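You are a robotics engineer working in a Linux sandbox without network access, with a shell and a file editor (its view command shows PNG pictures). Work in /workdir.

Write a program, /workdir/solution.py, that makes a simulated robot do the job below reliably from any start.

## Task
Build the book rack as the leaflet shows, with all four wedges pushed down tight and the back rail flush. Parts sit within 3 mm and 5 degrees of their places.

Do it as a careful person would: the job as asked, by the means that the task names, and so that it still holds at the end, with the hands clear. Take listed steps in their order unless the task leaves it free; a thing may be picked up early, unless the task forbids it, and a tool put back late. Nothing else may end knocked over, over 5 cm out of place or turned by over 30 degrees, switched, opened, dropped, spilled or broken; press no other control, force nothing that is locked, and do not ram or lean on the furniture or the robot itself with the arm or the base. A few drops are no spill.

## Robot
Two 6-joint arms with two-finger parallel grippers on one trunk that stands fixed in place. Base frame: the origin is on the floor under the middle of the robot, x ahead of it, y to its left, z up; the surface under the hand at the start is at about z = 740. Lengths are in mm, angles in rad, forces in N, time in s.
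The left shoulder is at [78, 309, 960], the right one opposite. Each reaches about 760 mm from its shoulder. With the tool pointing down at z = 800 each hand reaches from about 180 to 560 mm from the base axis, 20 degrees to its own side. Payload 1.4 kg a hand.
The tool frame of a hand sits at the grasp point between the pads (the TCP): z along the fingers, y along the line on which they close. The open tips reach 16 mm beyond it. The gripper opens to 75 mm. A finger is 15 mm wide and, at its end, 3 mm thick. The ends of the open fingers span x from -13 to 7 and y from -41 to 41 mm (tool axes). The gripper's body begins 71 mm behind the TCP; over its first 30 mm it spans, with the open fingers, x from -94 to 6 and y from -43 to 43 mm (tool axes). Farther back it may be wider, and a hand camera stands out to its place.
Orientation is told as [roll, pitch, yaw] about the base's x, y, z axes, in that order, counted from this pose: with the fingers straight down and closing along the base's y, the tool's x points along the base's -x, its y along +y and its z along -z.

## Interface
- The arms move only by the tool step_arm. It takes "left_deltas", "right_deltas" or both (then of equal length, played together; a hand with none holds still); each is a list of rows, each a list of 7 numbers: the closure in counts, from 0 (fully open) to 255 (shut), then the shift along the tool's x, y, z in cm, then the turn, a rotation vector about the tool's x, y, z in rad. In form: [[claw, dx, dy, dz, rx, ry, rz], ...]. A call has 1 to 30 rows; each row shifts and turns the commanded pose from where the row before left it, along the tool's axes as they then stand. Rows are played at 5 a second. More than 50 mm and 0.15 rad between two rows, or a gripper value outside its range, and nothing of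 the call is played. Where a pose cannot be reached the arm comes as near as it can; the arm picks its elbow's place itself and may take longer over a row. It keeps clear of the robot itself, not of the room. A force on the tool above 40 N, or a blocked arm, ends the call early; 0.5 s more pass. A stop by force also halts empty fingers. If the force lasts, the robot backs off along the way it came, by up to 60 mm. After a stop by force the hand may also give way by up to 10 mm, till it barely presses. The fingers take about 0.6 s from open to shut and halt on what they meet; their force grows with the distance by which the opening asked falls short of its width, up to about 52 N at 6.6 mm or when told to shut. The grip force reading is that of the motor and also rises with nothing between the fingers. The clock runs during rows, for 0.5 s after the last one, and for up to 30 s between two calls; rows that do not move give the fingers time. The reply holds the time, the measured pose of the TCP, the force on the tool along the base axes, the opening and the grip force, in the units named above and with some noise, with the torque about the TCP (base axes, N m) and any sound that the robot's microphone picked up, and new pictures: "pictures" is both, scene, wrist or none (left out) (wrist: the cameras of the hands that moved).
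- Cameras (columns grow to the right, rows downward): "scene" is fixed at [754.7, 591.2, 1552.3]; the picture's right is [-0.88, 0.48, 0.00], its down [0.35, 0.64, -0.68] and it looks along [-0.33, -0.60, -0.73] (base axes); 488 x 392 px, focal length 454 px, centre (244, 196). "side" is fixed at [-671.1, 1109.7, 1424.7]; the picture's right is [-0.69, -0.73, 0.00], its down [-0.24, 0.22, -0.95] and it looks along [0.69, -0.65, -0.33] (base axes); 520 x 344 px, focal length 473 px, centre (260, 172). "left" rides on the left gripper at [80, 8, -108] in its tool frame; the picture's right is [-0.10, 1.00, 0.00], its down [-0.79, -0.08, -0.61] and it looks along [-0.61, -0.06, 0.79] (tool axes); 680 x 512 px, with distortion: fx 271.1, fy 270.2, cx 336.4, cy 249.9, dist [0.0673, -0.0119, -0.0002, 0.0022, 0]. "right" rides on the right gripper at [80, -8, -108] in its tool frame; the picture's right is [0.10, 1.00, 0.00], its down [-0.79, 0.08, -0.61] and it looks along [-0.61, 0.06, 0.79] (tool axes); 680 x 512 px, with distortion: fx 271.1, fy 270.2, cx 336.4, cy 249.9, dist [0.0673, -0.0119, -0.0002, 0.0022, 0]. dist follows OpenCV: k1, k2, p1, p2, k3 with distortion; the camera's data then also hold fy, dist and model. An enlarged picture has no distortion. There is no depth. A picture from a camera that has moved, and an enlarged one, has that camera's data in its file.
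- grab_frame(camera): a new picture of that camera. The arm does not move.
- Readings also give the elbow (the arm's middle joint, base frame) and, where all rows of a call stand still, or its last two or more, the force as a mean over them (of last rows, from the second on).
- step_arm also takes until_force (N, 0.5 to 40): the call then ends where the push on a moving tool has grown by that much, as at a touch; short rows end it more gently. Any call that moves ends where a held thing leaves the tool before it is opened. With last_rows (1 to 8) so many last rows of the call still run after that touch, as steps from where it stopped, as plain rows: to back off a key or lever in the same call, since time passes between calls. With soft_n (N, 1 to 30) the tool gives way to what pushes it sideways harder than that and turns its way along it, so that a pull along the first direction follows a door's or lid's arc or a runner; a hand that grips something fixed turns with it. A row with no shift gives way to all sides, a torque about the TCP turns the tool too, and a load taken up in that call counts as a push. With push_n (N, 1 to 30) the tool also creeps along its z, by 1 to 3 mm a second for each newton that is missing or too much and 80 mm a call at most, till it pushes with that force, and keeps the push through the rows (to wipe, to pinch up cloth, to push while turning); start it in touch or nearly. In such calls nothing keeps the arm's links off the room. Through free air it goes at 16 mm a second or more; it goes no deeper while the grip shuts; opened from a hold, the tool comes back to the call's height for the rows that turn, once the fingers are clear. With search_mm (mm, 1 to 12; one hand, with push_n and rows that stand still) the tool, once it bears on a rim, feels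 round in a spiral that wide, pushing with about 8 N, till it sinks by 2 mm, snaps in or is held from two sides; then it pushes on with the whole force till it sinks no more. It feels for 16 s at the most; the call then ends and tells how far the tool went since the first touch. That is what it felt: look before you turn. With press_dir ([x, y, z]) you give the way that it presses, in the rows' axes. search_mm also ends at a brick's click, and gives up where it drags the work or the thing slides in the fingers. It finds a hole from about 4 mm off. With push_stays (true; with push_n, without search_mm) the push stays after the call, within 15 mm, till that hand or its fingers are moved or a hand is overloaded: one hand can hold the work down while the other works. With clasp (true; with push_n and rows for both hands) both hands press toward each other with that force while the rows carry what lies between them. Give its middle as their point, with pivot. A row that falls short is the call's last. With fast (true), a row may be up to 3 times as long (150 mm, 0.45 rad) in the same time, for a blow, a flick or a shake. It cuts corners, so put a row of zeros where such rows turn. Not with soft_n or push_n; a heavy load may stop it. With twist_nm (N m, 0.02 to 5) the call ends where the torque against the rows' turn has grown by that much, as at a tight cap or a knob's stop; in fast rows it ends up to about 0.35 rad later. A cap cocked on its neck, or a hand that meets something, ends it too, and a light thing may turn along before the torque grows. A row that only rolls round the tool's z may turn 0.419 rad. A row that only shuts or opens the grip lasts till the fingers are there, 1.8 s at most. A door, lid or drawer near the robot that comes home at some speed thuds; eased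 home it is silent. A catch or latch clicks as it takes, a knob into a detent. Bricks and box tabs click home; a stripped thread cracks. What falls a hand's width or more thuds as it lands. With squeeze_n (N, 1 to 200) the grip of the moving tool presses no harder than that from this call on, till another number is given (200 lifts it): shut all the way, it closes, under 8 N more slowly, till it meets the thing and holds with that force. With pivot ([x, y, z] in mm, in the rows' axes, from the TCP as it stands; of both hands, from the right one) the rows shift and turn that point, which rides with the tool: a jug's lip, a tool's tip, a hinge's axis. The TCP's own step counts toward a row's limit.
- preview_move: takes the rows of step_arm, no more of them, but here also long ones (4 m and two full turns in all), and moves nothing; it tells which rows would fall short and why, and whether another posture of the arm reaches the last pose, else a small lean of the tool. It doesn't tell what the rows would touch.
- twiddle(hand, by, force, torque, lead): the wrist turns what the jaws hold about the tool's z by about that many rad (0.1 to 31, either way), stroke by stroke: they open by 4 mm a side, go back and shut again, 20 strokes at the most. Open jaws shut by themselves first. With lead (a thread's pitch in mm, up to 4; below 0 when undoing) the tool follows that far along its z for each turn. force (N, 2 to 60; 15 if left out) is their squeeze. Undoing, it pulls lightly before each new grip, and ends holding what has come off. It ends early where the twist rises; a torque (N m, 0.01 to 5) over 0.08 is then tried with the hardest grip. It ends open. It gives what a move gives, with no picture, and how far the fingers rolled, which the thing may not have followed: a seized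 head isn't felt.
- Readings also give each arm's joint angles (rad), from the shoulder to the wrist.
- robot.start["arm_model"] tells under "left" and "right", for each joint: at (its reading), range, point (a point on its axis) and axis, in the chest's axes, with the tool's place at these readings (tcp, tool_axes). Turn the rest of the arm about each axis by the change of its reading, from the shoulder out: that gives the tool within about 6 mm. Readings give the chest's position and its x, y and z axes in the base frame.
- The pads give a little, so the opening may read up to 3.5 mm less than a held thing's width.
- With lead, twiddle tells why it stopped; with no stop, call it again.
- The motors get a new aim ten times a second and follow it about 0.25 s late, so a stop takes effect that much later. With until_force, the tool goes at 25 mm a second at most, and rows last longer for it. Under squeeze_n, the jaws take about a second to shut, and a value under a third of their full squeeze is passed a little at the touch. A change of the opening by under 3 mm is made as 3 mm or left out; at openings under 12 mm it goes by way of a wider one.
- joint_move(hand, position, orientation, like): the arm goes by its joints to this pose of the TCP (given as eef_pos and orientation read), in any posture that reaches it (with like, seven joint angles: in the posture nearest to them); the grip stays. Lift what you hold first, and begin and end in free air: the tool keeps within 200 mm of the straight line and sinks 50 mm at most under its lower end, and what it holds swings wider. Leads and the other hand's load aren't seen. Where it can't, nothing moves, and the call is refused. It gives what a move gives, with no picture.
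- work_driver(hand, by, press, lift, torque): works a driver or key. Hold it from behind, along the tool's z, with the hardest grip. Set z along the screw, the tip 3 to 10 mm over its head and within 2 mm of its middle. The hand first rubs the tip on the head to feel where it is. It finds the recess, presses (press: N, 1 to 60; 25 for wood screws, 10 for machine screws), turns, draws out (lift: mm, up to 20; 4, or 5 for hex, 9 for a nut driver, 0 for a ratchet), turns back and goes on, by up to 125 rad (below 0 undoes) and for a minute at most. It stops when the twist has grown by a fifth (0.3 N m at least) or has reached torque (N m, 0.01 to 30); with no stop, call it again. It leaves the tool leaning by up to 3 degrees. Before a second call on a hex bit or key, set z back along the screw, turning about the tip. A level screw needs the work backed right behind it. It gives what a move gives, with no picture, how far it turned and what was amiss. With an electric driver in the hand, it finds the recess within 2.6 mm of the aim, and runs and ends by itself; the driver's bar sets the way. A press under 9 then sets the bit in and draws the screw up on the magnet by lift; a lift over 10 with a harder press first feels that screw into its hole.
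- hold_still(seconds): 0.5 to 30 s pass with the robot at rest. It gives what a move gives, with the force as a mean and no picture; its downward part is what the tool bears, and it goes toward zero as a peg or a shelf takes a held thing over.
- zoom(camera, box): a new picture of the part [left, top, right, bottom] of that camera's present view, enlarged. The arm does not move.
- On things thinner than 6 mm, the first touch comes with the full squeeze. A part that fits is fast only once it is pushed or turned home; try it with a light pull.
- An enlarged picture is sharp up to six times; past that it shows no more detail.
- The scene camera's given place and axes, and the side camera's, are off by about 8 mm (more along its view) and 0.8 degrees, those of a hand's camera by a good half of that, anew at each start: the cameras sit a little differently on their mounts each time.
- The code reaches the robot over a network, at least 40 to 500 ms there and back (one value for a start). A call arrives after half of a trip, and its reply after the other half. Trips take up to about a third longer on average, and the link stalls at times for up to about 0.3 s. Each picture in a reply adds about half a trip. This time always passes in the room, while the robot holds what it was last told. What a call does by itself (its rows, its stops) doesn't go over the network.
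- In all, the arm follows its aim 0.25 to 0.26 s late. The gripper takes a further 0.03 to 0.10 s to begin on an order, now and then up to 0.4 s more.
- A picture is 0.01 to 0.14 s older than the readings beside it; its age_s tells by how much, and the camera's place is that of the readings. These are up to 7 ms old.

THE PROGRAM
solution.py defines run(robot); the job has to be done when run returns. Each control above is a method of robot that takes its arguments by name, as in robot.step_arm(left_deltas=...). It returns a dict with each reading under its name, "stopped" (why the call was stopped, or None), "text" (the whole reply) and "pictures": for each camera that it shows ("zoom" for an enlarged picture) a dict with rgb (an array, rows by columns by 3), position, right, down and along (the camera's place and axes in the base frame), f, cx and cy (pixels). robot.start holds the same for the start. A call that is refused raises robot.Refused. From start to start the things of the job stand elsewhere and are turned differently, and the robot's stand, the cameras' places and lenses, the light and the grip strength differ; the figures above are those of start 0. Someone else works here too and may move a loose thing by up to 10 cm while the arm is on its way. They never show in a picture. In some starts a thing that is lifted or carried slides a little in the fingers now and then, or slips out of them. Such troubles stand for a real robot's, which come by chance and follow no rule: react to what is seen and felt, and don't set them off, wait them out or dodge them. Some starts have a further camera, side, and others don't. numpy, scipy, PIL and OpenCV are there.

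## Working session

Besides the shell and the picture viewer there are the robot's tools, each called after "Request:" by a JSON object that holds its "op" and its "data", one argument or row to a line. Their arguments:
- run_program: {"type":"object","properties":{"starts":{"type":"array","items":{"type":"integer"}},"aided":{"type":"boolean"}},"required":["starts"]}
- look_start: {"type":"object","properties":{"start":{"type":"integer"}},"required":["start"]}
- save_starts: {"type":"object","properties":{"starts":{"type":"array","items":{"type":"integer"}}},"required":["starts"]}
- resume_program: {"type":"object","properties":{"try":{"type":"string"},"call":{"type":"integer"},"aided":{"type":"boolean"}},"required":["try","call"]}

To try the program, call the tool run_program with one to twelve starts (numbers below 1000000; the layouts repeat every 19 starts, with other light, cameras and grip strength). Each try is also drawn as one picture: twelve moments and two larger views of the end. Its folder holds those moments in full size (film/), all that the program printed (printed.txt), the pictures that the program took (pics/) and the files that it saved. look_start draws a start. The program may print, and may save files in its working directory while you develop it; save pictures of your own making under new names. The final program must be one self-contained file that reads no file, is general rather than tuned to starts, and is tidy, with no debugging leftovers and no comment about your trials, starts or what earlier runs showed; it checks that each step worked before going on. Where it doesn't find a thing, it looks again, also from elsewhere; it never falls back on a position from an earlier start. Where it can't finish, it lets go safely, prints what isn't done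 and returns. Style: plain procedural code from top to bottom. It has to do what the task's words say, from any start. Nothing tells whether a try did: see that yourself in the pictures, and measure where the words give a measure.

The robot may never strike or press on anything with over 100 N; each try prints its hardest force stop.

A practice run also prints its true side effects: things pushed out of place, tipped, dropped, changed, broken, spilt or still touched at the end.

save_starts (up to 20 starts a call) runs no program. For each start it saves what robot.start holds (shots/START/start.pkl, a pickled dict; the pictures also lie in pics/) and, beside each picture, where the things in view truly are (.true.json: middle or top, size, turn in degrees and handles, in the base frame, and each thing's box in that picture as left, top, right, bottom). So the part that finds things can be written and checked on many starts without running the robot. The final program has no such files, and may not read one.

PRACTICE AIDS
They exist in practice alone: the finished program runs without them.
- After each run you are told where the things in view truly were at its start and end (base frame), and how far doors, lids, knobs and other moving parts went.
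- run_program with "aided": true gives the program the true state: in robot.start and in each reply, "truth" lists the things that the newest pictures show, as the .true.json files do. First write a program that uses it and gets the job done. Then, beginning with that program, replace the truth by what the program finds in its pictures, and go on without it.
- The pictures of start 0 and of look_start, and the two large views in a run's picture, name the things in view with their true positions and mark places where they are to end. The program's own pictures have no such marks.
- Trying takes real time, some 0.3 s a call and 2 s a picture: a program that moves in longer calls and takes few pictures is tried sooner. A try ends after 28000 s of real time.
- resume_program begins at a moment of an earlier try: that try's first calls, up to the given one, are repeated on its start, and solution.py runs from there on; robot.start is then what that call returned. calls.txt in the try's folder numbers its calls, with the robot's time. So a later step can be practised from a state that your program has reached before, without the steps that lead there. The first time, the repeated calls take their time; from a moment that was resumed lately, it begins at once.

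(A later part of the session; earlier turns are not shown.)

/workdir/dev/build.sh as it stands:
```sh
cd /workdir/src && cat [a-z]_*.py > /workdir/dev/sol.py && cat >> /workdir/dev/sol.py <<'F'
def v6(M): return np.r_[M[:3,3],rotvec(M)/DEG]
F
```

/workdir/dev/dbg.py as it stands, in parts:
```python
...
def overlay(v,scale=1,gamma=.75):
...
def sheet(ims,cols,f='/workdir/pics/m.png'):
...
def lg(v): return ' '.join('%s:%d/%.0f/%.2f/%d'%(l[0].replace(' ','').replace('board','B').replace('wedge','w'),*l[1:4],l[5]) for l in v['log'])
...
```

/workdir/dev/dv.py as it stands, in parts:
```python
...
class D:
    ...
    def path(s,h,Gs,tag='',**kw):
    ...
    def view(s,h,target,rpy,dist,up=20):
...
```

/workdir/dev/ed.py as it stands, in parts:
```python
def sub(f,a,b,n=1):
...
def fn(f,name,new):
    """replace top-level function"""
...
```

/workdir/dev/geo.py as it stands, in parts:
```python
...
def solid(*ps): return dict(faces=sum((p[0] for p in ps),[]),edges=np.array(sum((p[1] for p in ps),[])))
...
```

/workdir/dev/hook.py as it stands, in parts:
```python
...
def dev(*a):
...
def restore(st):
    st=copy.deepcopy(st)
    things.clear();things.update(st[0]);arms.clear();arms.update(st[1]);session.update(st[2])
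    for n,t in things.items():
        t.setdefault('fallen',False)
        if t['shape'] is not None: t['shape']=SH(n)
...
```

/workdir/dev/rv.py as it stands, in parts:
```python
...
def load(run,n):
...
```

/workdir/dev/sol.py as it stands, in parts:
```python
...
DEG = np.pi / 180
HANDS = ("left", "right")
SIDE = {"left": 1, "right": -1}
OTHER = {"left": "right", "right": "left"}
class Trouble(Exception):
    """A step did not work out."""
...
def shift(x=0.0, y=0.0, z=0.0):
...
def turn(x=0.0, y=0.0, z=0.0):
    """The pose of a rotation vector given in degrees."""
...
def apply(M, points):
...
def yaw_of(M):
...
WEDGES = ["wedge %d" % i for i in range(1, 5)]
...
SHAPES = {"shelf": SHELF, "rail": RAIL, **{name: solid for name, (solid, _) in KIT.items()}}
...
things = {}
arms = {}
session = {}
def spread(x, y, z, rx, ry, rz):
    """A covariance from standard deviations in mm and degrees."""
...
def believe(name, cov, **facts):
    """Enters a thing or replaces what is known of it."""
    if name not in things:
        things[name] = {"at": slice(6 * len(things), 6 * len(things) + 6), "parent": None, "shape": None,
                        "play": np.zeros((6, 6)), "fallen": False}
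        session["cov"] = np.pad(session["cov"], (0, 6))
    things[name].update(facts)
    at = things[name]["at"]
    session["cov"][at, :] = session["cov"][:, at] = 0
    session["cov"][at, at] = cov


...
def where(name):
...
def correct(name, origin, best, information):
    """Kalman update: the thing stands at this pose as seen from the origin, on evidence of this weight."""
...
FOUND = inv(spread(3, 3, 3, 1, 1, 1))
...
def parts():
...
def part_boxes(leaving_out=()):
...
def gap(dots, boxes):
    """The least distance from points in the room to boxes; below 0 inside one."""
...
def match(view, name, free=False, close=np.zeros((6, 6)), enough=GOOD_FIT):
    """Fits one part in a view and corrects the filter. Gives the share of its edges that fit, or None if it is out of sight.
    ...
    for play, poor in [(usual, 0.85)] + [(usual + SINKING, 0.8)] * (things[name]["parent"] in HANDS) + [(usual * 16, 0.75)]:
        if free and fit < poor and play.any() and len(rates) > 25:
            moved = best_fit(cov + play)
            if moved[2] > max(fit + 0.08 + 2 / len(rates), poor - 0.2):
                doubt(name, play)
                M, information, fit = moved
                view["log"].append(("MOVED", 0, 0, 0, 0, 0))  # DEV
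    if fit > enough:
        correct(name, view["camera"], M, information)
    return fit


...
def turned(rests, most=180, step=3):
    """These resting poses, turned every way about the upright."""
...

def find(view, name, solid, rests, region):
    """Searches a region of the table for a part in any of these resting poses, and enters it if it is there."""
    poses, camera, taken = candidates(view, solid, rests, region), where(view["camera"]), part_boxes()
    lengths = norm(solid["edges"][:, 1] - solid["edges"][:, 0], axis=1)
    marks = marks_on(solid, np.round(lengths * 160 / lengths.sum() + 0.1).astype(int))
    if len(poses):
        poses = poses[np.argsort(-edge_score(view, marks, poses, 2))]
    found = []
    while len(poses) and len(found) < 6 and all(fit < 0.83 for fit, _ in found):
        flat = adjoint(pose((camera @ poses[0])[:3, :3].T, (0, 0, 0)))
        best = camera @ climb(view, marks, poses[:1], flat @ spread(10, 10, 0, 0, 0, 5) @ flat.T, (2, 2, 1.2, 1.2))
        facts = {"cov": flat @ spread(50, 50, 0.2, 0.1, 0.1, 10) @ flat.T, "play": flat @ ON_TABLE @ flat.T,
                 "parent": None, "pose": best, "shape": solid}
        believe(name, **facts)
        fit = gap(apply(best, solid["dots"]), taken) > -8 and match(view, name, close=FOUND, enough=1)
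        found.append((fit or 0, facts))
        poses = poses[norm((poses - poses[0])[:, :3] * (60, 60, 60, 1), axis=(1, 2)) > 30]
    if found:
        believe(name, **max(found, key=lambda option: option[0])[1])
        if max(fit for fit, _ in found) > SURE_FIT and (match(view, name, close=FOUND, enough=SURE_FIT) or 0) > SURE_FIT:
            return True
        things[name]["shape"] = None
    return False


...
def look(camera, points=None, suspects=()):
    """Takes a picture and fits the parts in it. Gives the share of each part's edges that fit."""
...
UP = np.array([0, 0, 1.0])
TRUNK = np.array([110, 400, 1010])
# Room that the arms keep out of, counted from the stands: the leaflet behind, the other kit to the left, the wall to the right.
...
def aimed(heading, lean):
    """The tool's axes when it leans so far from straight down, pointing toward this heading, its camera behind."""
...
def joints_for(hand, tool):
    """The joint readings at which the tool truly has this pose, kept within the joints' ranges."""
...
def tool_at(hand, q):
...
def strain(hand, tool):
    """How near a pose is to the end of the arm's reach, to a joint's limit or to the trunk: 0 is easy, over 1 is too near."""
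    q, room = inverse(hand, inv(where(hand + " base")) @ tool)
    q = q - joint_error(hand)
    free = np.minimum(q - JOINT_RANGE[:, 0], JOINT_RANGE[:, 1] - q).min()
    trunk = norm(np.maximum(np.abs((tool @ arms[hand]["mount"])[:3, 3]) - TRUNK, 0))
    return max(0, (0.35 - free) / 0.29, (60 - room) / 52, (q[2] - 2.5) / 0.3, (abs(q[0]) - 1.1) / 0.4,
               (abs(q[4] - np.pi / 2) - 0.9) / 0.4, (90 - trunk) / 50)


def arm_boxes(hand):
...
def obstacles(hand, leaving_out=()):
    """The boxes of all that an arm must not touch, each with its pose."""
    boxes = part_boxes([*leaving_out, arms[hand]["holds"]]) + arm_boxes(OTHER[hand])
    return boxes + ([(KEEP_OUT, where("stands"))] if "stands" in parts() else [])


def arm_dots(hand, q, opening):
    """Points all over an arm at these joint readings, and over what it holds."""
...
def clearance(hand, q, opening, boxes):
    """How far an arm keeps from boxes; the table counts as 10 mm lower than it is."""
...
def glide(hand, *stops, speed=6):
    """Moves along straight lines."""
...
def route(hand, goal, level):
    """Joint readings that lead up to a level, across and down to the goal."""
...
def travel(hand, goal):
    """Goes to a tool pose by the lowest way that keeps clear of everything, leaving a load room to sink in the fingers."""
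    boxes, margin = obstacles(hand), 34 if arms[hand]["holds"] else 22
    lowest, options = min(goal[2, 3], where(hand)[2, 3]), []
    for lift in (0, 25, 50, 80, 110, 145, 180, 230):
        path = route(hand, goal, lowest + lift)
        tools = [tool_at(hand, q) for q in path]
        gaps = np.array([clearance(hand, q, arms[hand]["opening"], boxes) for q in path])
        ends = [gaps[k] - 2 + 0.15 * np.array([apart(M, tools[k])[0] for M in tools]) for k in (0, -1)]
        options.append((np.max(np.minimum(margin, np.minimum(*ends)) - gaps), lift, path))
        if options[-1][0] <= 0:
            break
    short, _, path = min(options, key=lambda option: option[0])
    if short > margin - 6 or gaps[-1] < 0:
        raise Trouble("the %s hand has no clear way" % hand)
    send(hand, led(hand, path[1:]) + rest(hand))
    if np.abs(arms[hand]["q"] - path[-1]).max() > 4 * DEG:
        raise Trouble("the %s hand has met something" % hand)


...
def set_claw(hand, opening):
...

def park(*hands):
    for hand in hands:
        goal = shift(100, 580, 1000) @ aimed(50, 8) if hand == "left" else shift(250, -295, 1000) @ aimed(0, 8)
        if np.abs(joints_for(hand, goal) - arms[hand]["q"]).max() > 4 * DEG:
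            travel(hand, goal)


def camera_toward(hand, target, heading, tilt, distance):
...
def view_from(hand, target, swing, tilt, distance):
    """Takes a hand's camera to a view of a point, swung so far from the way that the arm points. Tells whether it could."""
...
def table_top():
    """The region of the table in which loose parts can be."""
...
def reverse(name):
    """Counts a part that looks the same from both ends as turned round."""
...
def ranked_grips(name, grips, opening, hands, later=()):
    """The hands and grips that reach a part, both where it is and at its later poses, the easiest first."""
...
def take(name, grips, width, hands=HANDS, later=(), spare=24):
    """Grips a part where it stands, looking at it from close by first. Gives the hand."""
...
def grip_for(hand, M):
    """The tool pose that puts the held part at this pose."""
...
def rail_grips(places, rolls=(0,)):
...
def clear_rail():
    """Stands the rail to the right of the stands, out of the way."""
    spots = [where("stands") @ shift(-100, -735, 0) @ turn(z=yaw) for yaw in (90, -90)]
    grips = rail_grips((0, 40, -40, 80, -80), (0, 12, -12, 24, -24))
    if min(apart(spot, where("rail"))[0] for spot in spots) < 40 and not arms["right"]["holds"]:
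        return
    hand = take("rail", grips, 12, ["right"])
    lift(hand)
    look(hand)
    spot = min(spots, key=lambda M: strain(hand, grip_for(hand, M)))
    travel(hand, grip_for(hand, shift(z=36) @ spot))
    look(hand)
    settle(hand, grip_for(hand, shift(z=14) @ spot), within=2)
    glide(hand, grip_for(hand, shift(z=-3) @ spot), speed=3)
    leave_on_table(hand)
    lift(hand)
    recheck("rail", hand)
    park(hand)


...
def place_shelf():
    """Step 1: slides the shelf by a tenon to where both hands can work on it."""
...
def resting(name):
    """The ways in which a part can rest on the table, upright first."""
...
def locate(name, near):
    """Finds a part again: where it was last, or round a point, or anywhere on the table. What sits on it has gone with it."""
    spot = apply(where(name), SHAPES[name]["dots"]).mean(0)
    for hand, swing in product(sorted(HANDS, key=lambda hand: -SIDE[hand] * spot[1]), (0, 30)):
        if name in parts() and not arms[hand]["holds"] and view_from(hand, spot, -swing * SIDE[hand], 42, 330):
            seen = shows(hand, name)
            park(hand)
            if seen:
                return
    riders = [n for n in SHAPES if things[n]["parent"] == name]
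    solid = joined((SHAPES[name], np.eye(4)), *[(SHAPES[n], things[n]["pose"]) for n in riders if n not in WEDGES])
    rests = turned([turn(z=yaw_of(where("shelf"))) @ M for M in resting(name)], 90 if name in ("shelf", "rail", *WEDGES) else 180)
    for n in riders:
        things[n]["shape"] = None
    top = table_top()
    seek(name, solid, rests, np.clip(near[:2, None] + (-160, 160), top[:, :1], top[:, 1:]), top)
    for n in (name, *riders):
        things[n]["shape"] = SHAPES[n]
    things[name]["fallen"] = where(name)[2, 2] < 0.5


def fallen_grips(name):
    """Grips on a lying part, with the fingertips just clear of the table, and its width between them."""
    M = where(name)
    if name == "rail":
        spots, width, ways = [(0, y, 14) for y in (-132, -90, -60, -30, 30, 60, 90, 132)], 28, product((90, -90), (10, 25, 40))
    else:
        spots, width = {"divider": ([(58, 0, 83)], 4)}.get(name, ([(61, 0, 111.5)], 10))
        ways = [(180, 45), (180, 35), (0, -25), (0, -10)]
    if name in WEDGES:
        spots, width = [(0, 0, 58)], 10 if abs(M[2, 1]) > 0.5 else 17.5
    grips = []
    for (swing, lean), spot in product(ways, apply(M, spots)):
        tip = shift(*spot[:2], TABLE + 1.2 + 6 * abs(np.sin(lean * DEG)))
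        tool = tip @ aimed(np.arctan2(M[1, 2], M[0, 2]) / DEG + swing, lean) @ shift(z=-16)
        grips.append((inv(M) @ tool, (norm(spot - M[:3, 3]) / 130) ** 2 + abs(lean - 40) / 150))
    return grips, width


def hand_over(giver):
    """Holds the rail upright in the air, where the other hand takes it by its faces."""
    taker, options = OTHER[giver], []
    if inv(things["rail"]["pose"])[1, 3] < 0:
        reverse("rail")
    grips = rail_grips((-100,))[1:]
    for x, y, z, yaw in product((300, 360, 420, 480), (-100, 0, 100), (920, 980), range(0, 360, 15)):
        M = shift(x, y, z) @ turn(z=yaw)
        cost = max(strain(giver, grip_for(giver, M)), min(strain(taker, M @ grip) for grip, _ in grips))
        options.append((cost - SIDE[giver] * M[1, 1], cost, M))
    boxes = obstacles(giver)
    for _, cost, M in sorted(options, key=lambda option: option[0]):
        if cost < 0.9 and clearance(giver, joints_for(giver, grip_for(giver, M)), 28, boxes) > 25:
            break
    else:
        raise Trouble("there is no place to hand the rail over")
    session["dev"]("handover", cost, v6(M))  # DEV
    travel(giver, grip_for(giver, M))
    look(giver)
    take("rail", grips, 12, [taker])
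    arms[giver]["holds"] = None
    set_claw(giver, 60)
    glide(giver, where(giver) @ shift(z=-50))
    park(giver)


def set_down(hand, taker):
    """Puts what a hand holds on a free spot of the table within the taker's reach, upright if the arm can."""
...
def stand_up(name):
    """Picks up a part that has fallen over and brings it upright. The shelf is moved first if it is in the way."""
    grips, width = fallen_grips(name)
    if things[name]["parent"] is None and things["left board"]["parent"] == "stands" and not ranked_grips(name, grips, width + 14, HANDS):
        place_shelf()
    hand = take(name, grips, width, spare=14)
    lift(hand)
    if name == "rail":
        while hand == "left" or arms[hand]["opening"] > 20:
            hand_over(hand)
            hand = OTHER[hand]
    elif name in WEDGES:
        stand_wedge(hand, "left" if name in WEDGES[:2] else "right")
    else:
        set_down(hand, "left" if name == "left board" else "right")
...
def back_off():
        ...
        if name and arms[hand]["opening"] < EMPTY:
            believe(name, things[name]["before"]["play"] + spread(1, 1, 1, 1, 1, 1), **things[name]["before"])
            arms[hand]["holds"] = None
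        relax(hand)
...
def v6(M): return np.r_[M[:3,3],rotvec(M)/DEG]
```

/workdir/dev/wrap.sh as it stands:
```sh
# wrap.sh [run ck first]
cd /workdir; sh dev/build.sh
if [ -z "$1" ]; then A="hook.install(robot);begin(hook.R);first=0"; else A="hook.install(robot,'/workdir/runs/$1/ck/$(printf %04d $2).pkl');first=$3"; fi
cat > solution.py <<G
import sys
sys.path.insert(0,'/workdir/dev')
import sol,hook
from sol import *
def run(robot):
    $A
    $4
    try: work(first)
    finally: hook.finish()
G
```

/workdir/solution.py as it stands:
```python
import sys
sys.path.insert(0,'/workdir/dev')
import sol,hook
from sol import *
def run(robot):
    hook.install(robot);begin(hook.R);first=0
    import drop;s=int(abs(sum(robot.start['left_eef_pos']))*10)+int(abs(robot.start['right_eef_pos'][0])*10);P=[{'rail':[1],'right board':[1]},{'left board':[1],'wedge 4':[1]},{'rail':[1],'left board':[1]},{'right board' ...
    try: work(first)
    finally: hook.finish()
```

View /workdir/pics/m.png

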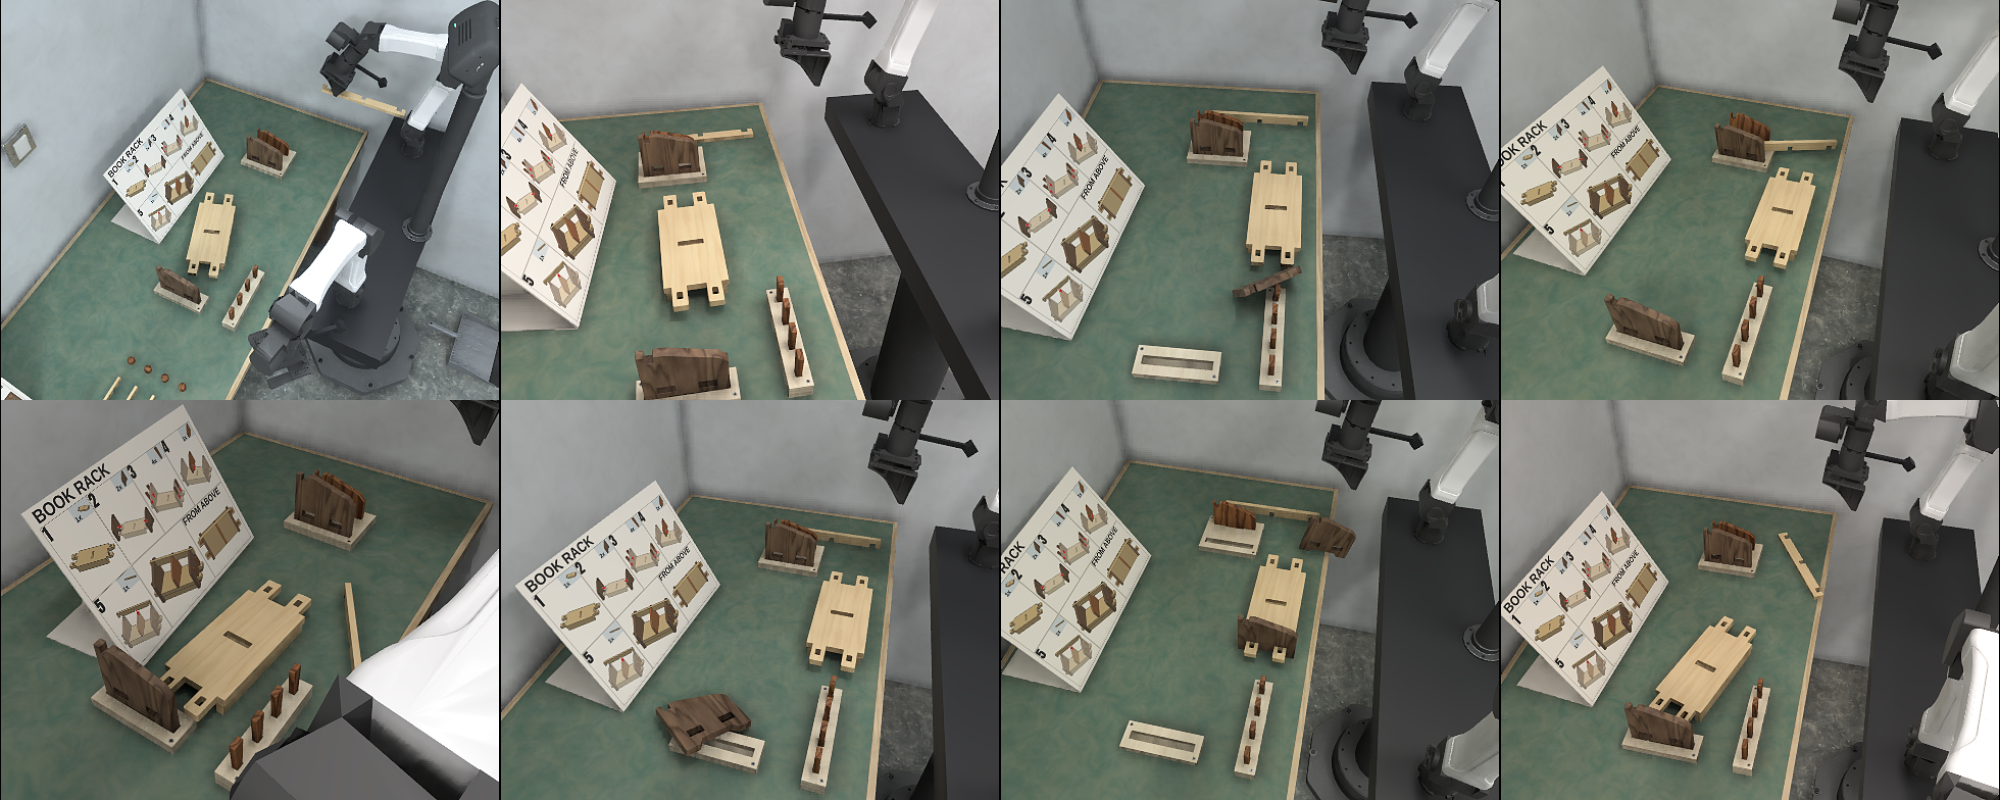

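```bash
cd /workdir; for r in 129 131; do echo == $r; awk '/DROP/{f=1} f' runs/036_start$r/dev.txt | grep -v ' settle \|CHECK' | sed 's/ \(shelf\|stands\|leftB\|divider\|w[1-4]\):[^ ]*//g' | cut -c1-170 | tail -24; done; cat > /tmp/t.py <<'E'
import sys,time,glob,pickle;sys.path.insert(0,'/workdir/dev')
import sol,dbg,hook,rv
from sol import *
hook.restore(pickle.load(open(sorted(glob.glob('runs/033_start131/ck/*'))[0],'rb')))
def best(giver,G,taker,rolls):
    o=[]
    tg=[g for g,_ in rail_grips((-100,))[1:]]
    for x,y,z,yaw,r in product((330,400,470),(-100,0,100),(900,980),range(0,360,15),rolls):
        M=shift(x,y,z)@turn(z=yaw)@turn(y=r)
        if SIDE[giver]*M[1,1]<0.4: continue
        c=strain(giver,M@G)
        if c<1: o.append((round(max(c,min(strain(taker,M@g) for g in tg))+abs(r)/300,2),x,y,z,yaw,r))
    return min(o) if o else None
for rest in resting('rail')[1:]:
  for head,lean in product((90,-90),(10,40)):
    tool=shift(*apply(rest,(0,60,14))[:2],17)@aimed(head,lean);G=inv(rest)@tool
    print(rest[2,0].round(),head,lean,'R',best('right',G,'left',(0,)),best('right',G,'left',(-45,45,-25,25)))
E
python3 /tmp/t.py
```

```text
== 129
62 186 grip rail 0.65 left 0
66 202 see left camera rail:134/6/1.00/3 rightB:95/2/0.87/4
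70 211 see left camera rail:148/8/0.95/2 rightB:78/0/0.83/3
71 214 grasp error [-0.09  0.06 -0.05 -0.24 -0.14 -0.16]
72 216 closed 27.0 [-0.23  0.05 -0.06 -0.2  -0.14 -0.11]
74 219 handover 0 [ 480. -100.  980.    0.    0.  -15.]
76 225 see left camera rail:144/12/0.90/2 rightB:129/4/0.97/8
76 225 grip rail 0.48 right 0
79 232 see right camera rail:87/3/0.91/4
82 239 see right camera rail:70/2/0.95/2
83 242 grasp error [-0.32  0.5  -0.03 -0.19 -0.28  0.02]
84 243 closed 11.3 [-0.21 -0.17  0.12 -0.24 -0.23 -0.08]
92 267 see right camera rail:45/4/0.96/2
93 275 SHORT ["row 26 (row 26: the arm would meet the robot's body; short by 12.0 mm and 0.0 rad)"]
94 276 TROUBLE the right hand was stopped: row 26 (row 26: the arm would meet the robot's body; short by 12.0 mm and 0.0 rad)
100 292 see left camera rightB:90/0/0.93/0 rail:18/2/1.00/0
103 303 see right camera rail:45/0/0.95/1 rightB:16/0/0.83/0
104 310 SHORT ["row 23 (row 23: the arm would meet the robot's body; short by 13.0 mm and 0.0 rad)"]
105 311 TROUBLE the right hand was stopped: row 23 (row 23: the arm would meet the robot's body; short by 13.0 mm and 0.0 rad)
109 322 spot [303.41  47.98 740.     0.     0.    30.  ]
112 336 see right camera rail:45/0/0.83/0 rail:45/10/0.85/1
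115 343 see right camera rail:45/0/0.79/0 rail:45/10/0.92/1 MOVED:0/0/0.00/0
118 351 stood [ 0.44  3.98  2.82  1.25 -0.37  0.21]
122 356 see right camera rail:87/20/0.87/0
== 131
110 260 DROP right board [ 451.18 -258.51  814.57    9.12    0.54   -0.28]
112 263 TROUBLE dropped right board
119 279 see left camera rightB:122/3/0.03/0 rightB:122/6/0.03/0 rightB:122/18/0.11/21 rightB:122/22/0.10/18 rail:39/0/0.98/1
127 306 see left camera rail:63/1/0.09/0 rail:63/5/0.13/3 rail:63/18/0.09/0 rightB:197/10/0.20/5 rightB:197/14/0.27/10 rightB:197/34/0.19/5 rightB:197/37/0.29/27
128 306 see right camera rightB:168/8/0.46/14 rightB:168/10/0.56/16 rightB:168/16/0.49/14 rightB:168/26/0.46/14
128 306 TROUBLE the right board is not where it was
137 335 see left camera rightB:93/6/0.03/0 rightB:93/9/0.03/0 rightB:93/21/0.20/19 rightB:93/24/0.18/19 rail:34/0/0.99/0
145 361 see left camera rail:64/1/0.11/0 rail:64/5/0.11/0 rail:64/18/0.11/0 rightB:196/14/0.23/12 rightB:196/16/0.18/0 rightB:196/35/0.19/0 rightB:196/38/0.27/25
146 361 see right camera rightB:167/10/0.28/0 rightB:167/12/0.58/15 rightB:167/16/0.35/22 rightB:167/26/0.48/12
146 361 TROUBLE the right board is not where it was
152 384 spot [ 349.55 -324.16  740.      0.      0.      0.  ]
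153 390 STOPPED step_arm stopped in row 12 (right hand): the held thing left the tool; the commanded pose is now the measured one
153 390 TROUBLE the right hand was stopped: stopped in row 12 (right hand): the held thing left the tool; the commanded pose is now the measured one
-1.0 90 10 R None None
-1.0 90 40 R None None
-1.0 -90 10 R None (0.15, 330, -100, 900, 135, 45)
-1.0 -90 40 R (np.float64(1.66), 400, 100, 900, 135, 0) (np.float64(0.41), 330, 0, 900, 150, 45)
1.0 90 10 R (0.0, 470, 0, 980, 240, 0) (0.08, 330, 100, 900, 225, -25)
1.0 90 40 R (0.0, 470, 100, 980, 225, 0) (0.08, 400, 0, 980, 225, -25)
1.0 -90 10 R (0.0, 470, 100, 980, 195, 0) (0.08, 330, 100, 900, 210, -25)
1.0 -90 40 R (np.float64(0.03), 470, 100, 980, 210, 0) (0.08, 330, 100, 900, 225, -25)
```

```bash
cd /workdir; cat > /tmp/t.py <<'E'
import sys,time,glob,pickle;sys.path.insert(0,'/workdir/dev')
import sol,dbg,hook,rv
from sol import *
out=[]
def send(hand,c):
    arms[hand]['q']=arms[hand]['aim']
    out.append(round(max(apply(tool_at(hand,q)@things['rail']['pose'],(0,0,0))[2] for q in c)-740))
sol.send=send
for run in sorted(glob.glob('runs/03[23]_*')):
  if '138' in run: continue
  res=[]
  for mode in (0,1):
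    hook.restore(pickle.load(open(sorted(glob.glob(run+'/ck/*'))[0],'rb')))
    r=ranked_grips('rail',rail_grips((0, 40, -40, 80, -80), (0, 12, -12, 24, -24)),36,['right'])
    _,h,g,yaw=r[0]
    if yaw: reverse('rail')
    T=shift(z=40)@where('rail')@g;arms[h]['q']=arms[h]['aim']=joints_for(h,T);arms[h]['opening']=12
    believe('rail',np.eye(6)*1e-3,parent=h,pose=inv(g));arms[h]['holds']='rail'
    S=where('stands');out.clear()
    yw=min((90,-90),key=lambda y:strain(h,grip_for(h,S@shift(-100,-735)@turn(z=y))))
    stops=[shift(-100,-735,36)@turn(z=yw)] if mode==0 else [(shift(-200,-715,36)@turn(z=-45) if yw<0 else shift(-135,-700,36)@turn(z=45)),shift(-100,-755,36)@turn(z=yw)]
    try:
        for M in stops: travel(h,grip_for(h,S@M))
    except Trouble as e: out.append(str(e))
    res.append((yw,list(out),[round(float(strain(h,grip_for(h,S@M))),1) for M in stops]))
  print(run[5:],g[1,3].round(),*res)
E
python3 /tmp/t.py
```

```text
032_start121 0.0 (-90, [198], [0.0]) (-90, [48, 158], [0.2, 0.0])
032_start122 0.0 (-90, [197], [0.0]) (-90, [161, 130], [0.0, 0.0])
032_start123 0.0 (-90, [197], [0.0]) (-90, [161, 129], [0.0, 0.0])
032_start124 0.0 (-90, [196], [0.0]) (-90, [161, 130], [0.0, 0.0])
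032_start125 0.0 (-90, [198], [0.0]) (-90, [163, 127], [0.2, 0.0])
032_start126 0.0 (-90, [199], [0.0]) (-90, [164, 130], [0.0, 0.0])
032_start127 0.0 (-90, [159], [0.0]) (-90, [159, 128], [0.0, 0.0])
032_start128 0.0 (-90, [197], [0.0]) (-90, [161, 130], [0.0, 0.0])
032_start129 0.0 (-90, [194], [0.0]) (-90, [43, 128], [0.0, 0.0])
033_start130 0.0 (-90, [196], [0.0]) (-90, [160, 129], [0.0, 0.0])
033_start131 0.0 (-90, [196], [0.0]) (-90, [161, 130], [0.0, 0.0])
033_start132 0.0 (-90, [198], [0.0]) (-90, [162, 128], [0.3, 0.0])
033_start133 0.0 (-90, [195], [0.0]) (-90, [74, 131], [0.0, 0.0])
033_start134 0.0 (-90, [198], [0.0]) (-90, [163, 129], [0.0, 0.0])
033_start135 0.0 (-90, [196], [0.0]) (-90, [161, 129], [0.0, 0.0])
033_start136 0.0 (-90, [198], [0.0]) (-90, [163, 160], [0.0, 0.0])
033_start137 -40.0 (-90, [198], [0.0]) (-90, ['the right hand has no clear way'], [0.4, 0.0])
033_start139 0.0 (-90, [160], [0.0]) (-90, [160, 130], [0.0, 0.0])
033_start140 0.0 (-90, [197], [0.0]) (-90, [49, 158], [0.5, 0.0])
033_start141 0.0 (-90, [197], [0.0]) (-90, [161, 130], [0.0, 0.0])
```

```bash
cd /workdir; ls runs/036_start121/ck; cat > /tmp/t.py <<'E'
import sys,time,glob,pickle;sys.path.insert(0,'/workdir/dev')
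import sol,dbg,hook,rv
from sol import *
hook.restore(pickle.load(open('runs/036_start121/ck/0063.pkl','rb')))
h='right';M=shift(480,100,980)@turn(z=-165);goal=grip_for(h,M);B=obstacles(h);print(dbg.v6(where('rail')),dbg.v6(inv(things['rail']['pose'])))
for lift in (0,110,230):
    path=route(h,goal,min(goal[2,3],where(h)[2,3])+lift)
    print([(round(clearance(h,q,28,B)),int(np.argmin([gap(arm_dots(h,q,28),[b]) for b in B]))) for q in path[::2]])
print(parts(),len(B))
print((path[0]/DEG).round(),(path[-1]/DEG).round())
E
python3 /tmp/t.py
```

```text
0015.pkl
0032.pkl
0063.pkl
0067.pkl
0070.pkl
0073.pkl
0076.pkl
[ 429.29 -366.12  778.48  -59.42  -74.78  -58.66] [ 12.68  86.47  14.    64.41 -76.4  -76.39]
[(6, 15), (13, 15), (32, 15), (14, 15), (-10, 4), (-34, 1), (-52, 1), (-51, 3), (-26, 3), (2, 0), (37, 0), (87, 3), (98, 3), (105, 3), (107, 3)]
[(6, 15), (6, 15), (6, 15), (6, 15), (11, 15), (26, 15), (43, 15), (62, 15), (50, 4), (-1, 4), (-8, 1), (-7, 3), (-1, 3), (14, 0), (14, 0), (62, 0), (93, 3), (99, 3), (105, 3), (107, 3)]
[(6, 15), (6, 15), (5, 15), (5, 15), (5, 15), (5, 15), (5, 15), (10, 15), (24, 15), (40, 15), (58, 15), (66, 15), (23, 4), (4, 4), (-7, 3), (22, 3), (25, 0), (32, 0), (69, 0), (111, 0), (119, 15), (119, 15), (118, 15), (118, 15), (121, 15), (107, 3)]
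['shelf', 'stands', 'left board', 'right board', 'divider', 'wedge 1', 'wedge 2', 'wedge 3', 'wedge 4', 'rail'] 16
[ -3.  53.  69.  50.  88. -19.] [ 43.  29. 125. -64. 128.  88.]
```

```bash
cd /workdir; cat > /tmp/e.py <<'E'
import sys;sys.path.insert(0,'/workdir/dev')
from ed import *
sub('e_motion','''(0, 25, 50, 80, 110, 145, 180, 230)''','''(0, 25, 50, 80, 110, 145, 180, 230, 290, 360)''')
sub('e_motion','''    boxes = part_boxes([*leaving_out, arms[hand]["holds"]]) + arm_boxes(OTHER[hand])
''','''    boxes = part_boxes([*leaving_out, arms[hand]["holds"]]) + arm_boxes(OTHER[hand]) + [(TRUNK[None], np.eye(4))]
''')
sub('e_motion','''TRUNK = np.array([110, 400, 1010])''','''TRUNK = np.array([(-200, 110), (-400, 400), (0, 1010)])''')
sub('e_motion','''    trunk = norm(np.maximum(np.abs((tool @ arms[hand]["mount"])[:3, 3]) - TRUNK, 0))''','''    trunk = norm(np.maximum(np.abs((tool @ arms[hand]["mount"])[:3, 3]) - TRUNK[:, 1], 0))''')
fn('e_motion','park','''def park(*hands):
    for hand in hands:
        ahead = 130 * (arms[hand]["holds"] == "rail")
        goal = (shift(100, 580, 1000) @ aimed(50, 8) if hand == "left" else shift(250, -295, 1000) @ aimed(0, 8)) @ shift(-ahead)
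        if np.abs(joints_for(hand, goal) - arms[hand]["q"]).max() > 4 * DEG:
            travel(hand, goal)
''')
sub('d_vision','''        correct(name, view["camera"], M, information)
    return fit
''','''        correct(name, view["camera"], M, information)
    return fit * len(rates) / (len(rates) + 2)
''')
sub('d_vision','''def find(view, name, solid, rests, region):
    """Searches a region of the table for a part in any of these resting poses, and enters it if it is there."""
''','''def find(view, name, solid, rests, region):
    """Searches a region of the table for a part in any of these resting poses, and enters it if it is there.

    A part that has been dropped may also be propped up a little on something."""
    propped = spread(0, 0, 8, 4, 4, 0) * (name in things and things[name]["dropped"])
''')
sub('d_vision','''flat @ spread(10, 10, 0, 0, 0, 5) @ flat.T''','''flat @ (spread(10, 10, 0, 0, 0, 5) + propped) @ flat.T''')
sub('d_vision','''flat @ spread(50, 50, 0.2, 0.1, 0.1, 10) @ flat.T''','''flat @ (spread(50, 50, 0.2, 0.1, 0.1, 10) + propped) @ flat.T''')
sub('c_filter','''"fallen": False}''','''"dropped": False, "fallen": False}''')
sub('i_run','''**things[name]["before"])
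''','''dropped=True, **things[name]["before"])
''')
sub('i_run','''    for hand, swing in product(sorted(HANDS, key=lambda hand: -SIDE[hand] * spot[1]), (0, 30)):
        if name in parts() and not arms[hand]["holds"] and view_from(hand, spot, -swing * SIDE[hand], 42, 330):''','''    has_place = name in parts() and (name == "shelf" or things[name]["parent"])
    for hand, swing in product(sorted(HANDS, key=lambda hand: -SIDE[hand] * spot[1]), (0, 30)):
        if has_place and not arms[hand]["holds"] and view_from(hand, spot, -swing * SIDE[hand], 42, 330):''')
fn('i_run','fallen_grips','''def fallen_grips(name, hand):
    """Grips on a lying part, with the fingertips just clear of its lower side, and its width between them.

    A board is taken by the horn behind its notch, a wedge by its head, the rail so that one end is left for the other hand."""
    rest = max(resting(name), key=lambda M: M[2, :3] @ where(name)[2, :3])
    ways = [(180, 45), (180, 35), (0, -25), (0, -10)]
    if name == "rail":
        spots, width = [(0, -SIDE[hand] * rest[2, 0] * y, 14) for y in (25, -25, 60, 90, 132)], 28
        ways = product((90, -90), (10, 25, 40))
    elif name in WEDGES:
        spots, width = [(0, 0, 58)], 10 if abs(rest[2, 1]) > 0.5 else 17.5
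    else:
        spots, width = ([(58, 0, 83)], 4) if name == "divider" else ([(61, 0, 111.5)], 10)
    grips = []
    for (swing, lean), (rank, spot) in product(ways, enumerate(apply(rest, spots))):
        axes = aimed(np.arctan2(rest[1, 2], rest[0, 2]) / DEG + swing, lean)
        tool = shift(*spot[:2], 1.2 + 6 * abs(np.sin(lean * DEG))) @ axes @ shift(z=-16)
        grips.append((inv(rest) @ tool, rank ** 2 / 20 + abs(lean - 40) / 150))
    return grips, width


def hands_for_fallen(name):
    """The hands that can pick a lying part up, the better one first."""
    options = []
    for hand in HANDS:
        grips, width = fallen_grips(name, hand)
        options += ranked_grips(name, grips, width + 14, [hand])[:1]
    return [option[1] for option in sorted(options, key=lambda option: option[0])]
''')
fn('i_run','hand_over','''def hand_over(giver):
    """Holds the rail upright in the air, where the other hand takes it by its faces."""
    taker, grips, options = OTHER[giver], rail_grips((-105,))[1:], []
    if inv(things["rail"]["pose"])[1, 3] < 0:
        reverse("rail")
    for x, y, z, yaw, turned_round in product((360, 420, 480), (-100, 0, 100), (920, 980), range(0, 360, 15), (0, 180)):
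        M = shift(x, y, z) @ turn(z=yaw)
        N = M @ turn(z=turned_round)
        if SIDE[giver] * N[1, 1] > 0.4 and (not turned_round or inv(things["rail"]["pose"])[1, 3] < 30):
            options.append((max(strain(giver, grip_for(giver, M)), strain(taker, N @ grips[0][0])), turned_round, grip_for(giver, M)))
    boxes = obstacles(giver)
    for cost, turned_round, tool in sorted(options, key=lambda option: option[0]):
        if cost < 1 and clearance(giver, joints_for(giver, tool), 28, boxes) > 40:
            break
    else:
        raise Trouble("there is no place to hand the rail over")
    session["dev"]("handover", cost, v6(tool))  # DEV
    if turned_round:
        reverse("rail")
    travel(giver, tool)
    look(giver)
    take("rail", grips, 12, [taker])
    arms[giver]["holds"] = None
    set_claw(giver, 60)
    glide(giver, where(giver) @ shift(z=-50))
    park(giver)
''')
fn('i_run','hand_over','''def hand_over(giver):
    """Holds the rail upright in the air, where the other hand takes it by its faces."""
    taker, grips, boxes, options = OTHER[giver], rail_grips((-105,))[1:], obstacles(giver), []
    for _ in range(2):
        reverse("rail")
        for x, y, z, yaw in product((360, 420, 480), (-100, 0, 100), (920, 980), range(-60, 61, 15)):
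            M = shift(x, y, z) @ turn(z=yaw + 90 - 90 * SIDE[giver])
            tool = grip_for(giver, M)
            if inv(things["rail"]["pose"])[1, 3] > -35:
                options.append((max(strain(giver, tool), strain(taker, M @ grips[0][0])) + abs(yaw) / 300, tool))
    free = (tool for cost, tool in sorted(options, key=lambda option: option[0])
            if cost < 1.1 and clearance(giver, joints_for(giver, tool), 28, boxes) > 40)
    tool = next(free, None)
    if tool is None:
        raise Trouble("there is no place to hand the rail over")
    session["dev"]("handover", v6(tool))  # DEV
    travel(giver, tool)
    if SIDE[giver] * where("rail")[1, 1] < 0:
        reverse("rail")
    look(giver)
    take("rail", grips, 12, [taker])
    arms[giver]["holds"] = None
    set_claw(giver, 60)
    glide(giver, where(giver) @ shift(z=-50))
    park(giver)
''')
sub('i_run','''    grips, width = fallen_grips(name)
    if things[name]["parent"] is None and things["left board"]["parent"] == "stands" and not ranked_grips(name, grips, width + 14, HANDS):
        place_shelf()
    hand = take(name, grips, width, spare=14)
    lift(hand)
''','''    hand = things[name]["parent"]
    if not hand:
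        if things["left board"]["parent"] == "stands" and not hands_for_fallen(name):
            place_shelf()
        hand = (hands_for_fallen(name) or HANDS)[0]
        take(name, *fallen_grips(name, hand), [hand], spare=14)
        lift(hand)
''')
sub('h_steps','''    spots = [where("stands") @ shift(-100, -735, 0) @ turn(z=yaw) for yaw in (90, -90)]''','''    spots = [where("stands") @ shift(x, -735, 0) @ turn(z=yaw) for x in (-100, -70, -40) for yaw in (90, -90)]''')
E
python3 /tmp/e.py; sed -i "s/t.setdefault('fallen',False)/t.setdefault('fallen',False);t.setdefault('dropped',False)/" dev/hook.py; sh dev/build.sh; cat > /tmp/t.py <<'E'
import sys,time,glob;sys.path.insert(0,'/workdir/dev')
import sol,dbg,hook,rv
from sol import *
ims=[]
for run,name in(('124','rail'),('130','left board'),('123','left board')):
  L=[l.split() for l in open('runs/036_start%s/dev.txt'%run)];d=[int(l[0]) for l in L if l[2]=='DROP'][0]
  ns=[int(a[0]) for a,b in zip(L,L[1:]) if a[0]==b[0] and a[2]==b[2]=='see' and int(a[0])>d][:4]
  for n in ns:
    v=rv.load('036_start'+run,n);things[name]['shape']=None;things[name]['dropped']=True
    rests=turned([turn(z=yaw_of(where("shelf"))) @ M for M in resting(name)],90 if name=='rail' else 180)
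    t=time.time();r=find(v,name,SHAPES[name],rests,table_top());print(run,n,v['camera'],r,dbg.lg(v),dbg.v6(where(name)),round(time.time()-t,1))
    if r: ims.append(dbg.overlay(v));print(hands_for_fallen(name) if where(name)[2,2]<.5 else 'up')
dbg.sheet(ims,3)
E
python3 /tmp/t.py
```

```text
124 61 scene camera True rail:103/3/0.99/1 rail:103/3/0.99/1 [ 449.23 -368.84  739.86   -5.08   -1.34  113.82] 1.1
up
124 63 right camera False rail:14/2/0.62/2 rail:18/3/0.61/5 rail:23/3/0.57/1 [ 601.44 -342.65  745.7    66.96  -70.27   66.68] 1.3
124 65 right camera True rail:83/3/0.63/3 rail:16/2/0.90/2 rail:14/2/0.89/0 rail:16/2/0.90/2 [ 733.2  -287.34  743.02   63.55  -73.37   60.7 ] 1.4
[]
124 67 scene camera True rail:104/3/1.00/1 rail:104/3/1.00/1 [ 448.52 -369.26  739.3    -5.02   -1.26  113.62] 1.2
up
130 92 scene camera False  [503.74 239.42 749.02  86.89  37.93  40.87] 2.4
130 94 left camera False leftB:80/2/0.53/4 leftB:71/2/0.35/1 leftB:72/3/0.34/1 leftB:78/2/0.39/1 leftB:43/2/0.32/1 [505.34 249.15 749.    83.21  35.86  40.34] 2.6
130 96 left camera False leftB:43/2/0.35/2 leftB:92/3/0.39/1 [491.48 268.92 735.49   0.82   1.29 178.53] 9.6
130 99 left camera False leftB:46/2/0.51/1 leftB:58/2/0.48/0 leftB:57/2/0.24/3 leftB:69/2/0.39/1 [529.52 291.28 746.65  85.54  25.22  26.05] 3.5
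123 102 scene camera False  [385.65 187.68 741.39  -3.05   4.1   88.95] 2.5
123 104 left camera False  [405.21 259.92 740.     0.     0.   -96.86] 6.3
123 106 left camera False  [406.26 131.23 749.62  72.09  68.1   63.08] 8.9
123 109 left camera False leftB:40/3/0.58/3 leftB:49/2/0.30/4 leftB:31/2/0.31/4 [ 480.13  252.53  739.6    -0.67   -5.42 -145.51] 5.0
```

```bash
cd /workdir; cat > /tmp/e.py <<'E'
import sys;sys.path.insert(0,'/workdir/dev')
from ed import *
sub('d_vision','''        fit = gap(apply(best, solid["dots"]), taken) > -8 and match(view, name, close=FOUND, enough=1)
''','''        inside = all(low - 15 < at < high + 15 for at, (low, high) in zip(best[:2, 3], region))
        fit = inside and gap(apply(best, solid["dots"]), taken) > -8 and match(view, name, close=FOUND, enough=1)
''')
E
python3 /tmp/e.py; cat > dev/drop.py <<'E'
"""practice only: lets a carried part fall at a random point of its way"""
import sol,hook,numpy as np
from sol import *
def arm(plan,seed,tilt=True):
    """plan: {name: [which long move of the part, counted over the run]}"""
    dice=np.random.default_rng(seed);count={};tr=sol.travel;snd=sol.send
    def fall(h,name):
        hook.dev('DROP',name,hook.v6(where(name)))
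        set_claw(h,70);arms[h]['holds']=None;lift(h,60);set_claw(h,0);arms[h]['holds']=name;arms[h]['aim']=arms[h]['q']
        raise Trouble('dropped '+name)
    def travel(hand,goal):
        name=arms[hand]['holds']
        if name in plan and not things[name]['fallen']:
            count[name]=count.get(name,0)+1
            if count[name] in plan[name]:
                if name!='rail':
                    for _ in range(200):
                        y=-170 if hand=='left' else -400
                        M=where('stands')@shift(dice.uniform(-20,0),y+dice.uniform(-25,25),25)@turn(z=yaw_of(where(name))+dice.uniform(-35,35))@turn(x=14*SIDE[hand]*dice.choice([1,1]),y=20*dice.uniform(-1,1)*(name in WEDGES))
                        if strain(hand,grip_for(hand,M))<1: break
                    tr(hand,grip_for(hand,M));fall(hand,name)
                def cut(h,c):
                    sol.send=snd
                    k=max(2,int(len(c)*dice.uniform(.1,.75)));snd(h,c[:k]+c[k-1:k]*2)
                    arms[h]['aim']=arms[h]['q'];M=where(name)
                    glide(h,shift(z=10)@M@turn(y=15*dice.choice([-1,1]))@inv(M)@where(h))
                    fall(h,name)
                sol.send=cut
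        try: tr(hand,goal)
        finally: sol.send=snd
    sol.travel=travel
E
sh dev/wrap.sh "" "" "" "import drop;s=int(abs(sum(robot.start['left_eef_pos']))*10)+int(abs(robot.start['right_eef_pos'][0])*10);P=[{'rail':[1],'right board':[1]},{'left board':[1],'wedge 4':[1]},{'rail':[1],'left board':[1]},{'right board':[1],'wedge 3':[1]}][s%4];print(P);drop.arm(P,s+7);sol.STEPS[7 if 'rail' not in P else 5:]=[];sol.TRIES=3"
```

```text
(no output)
```

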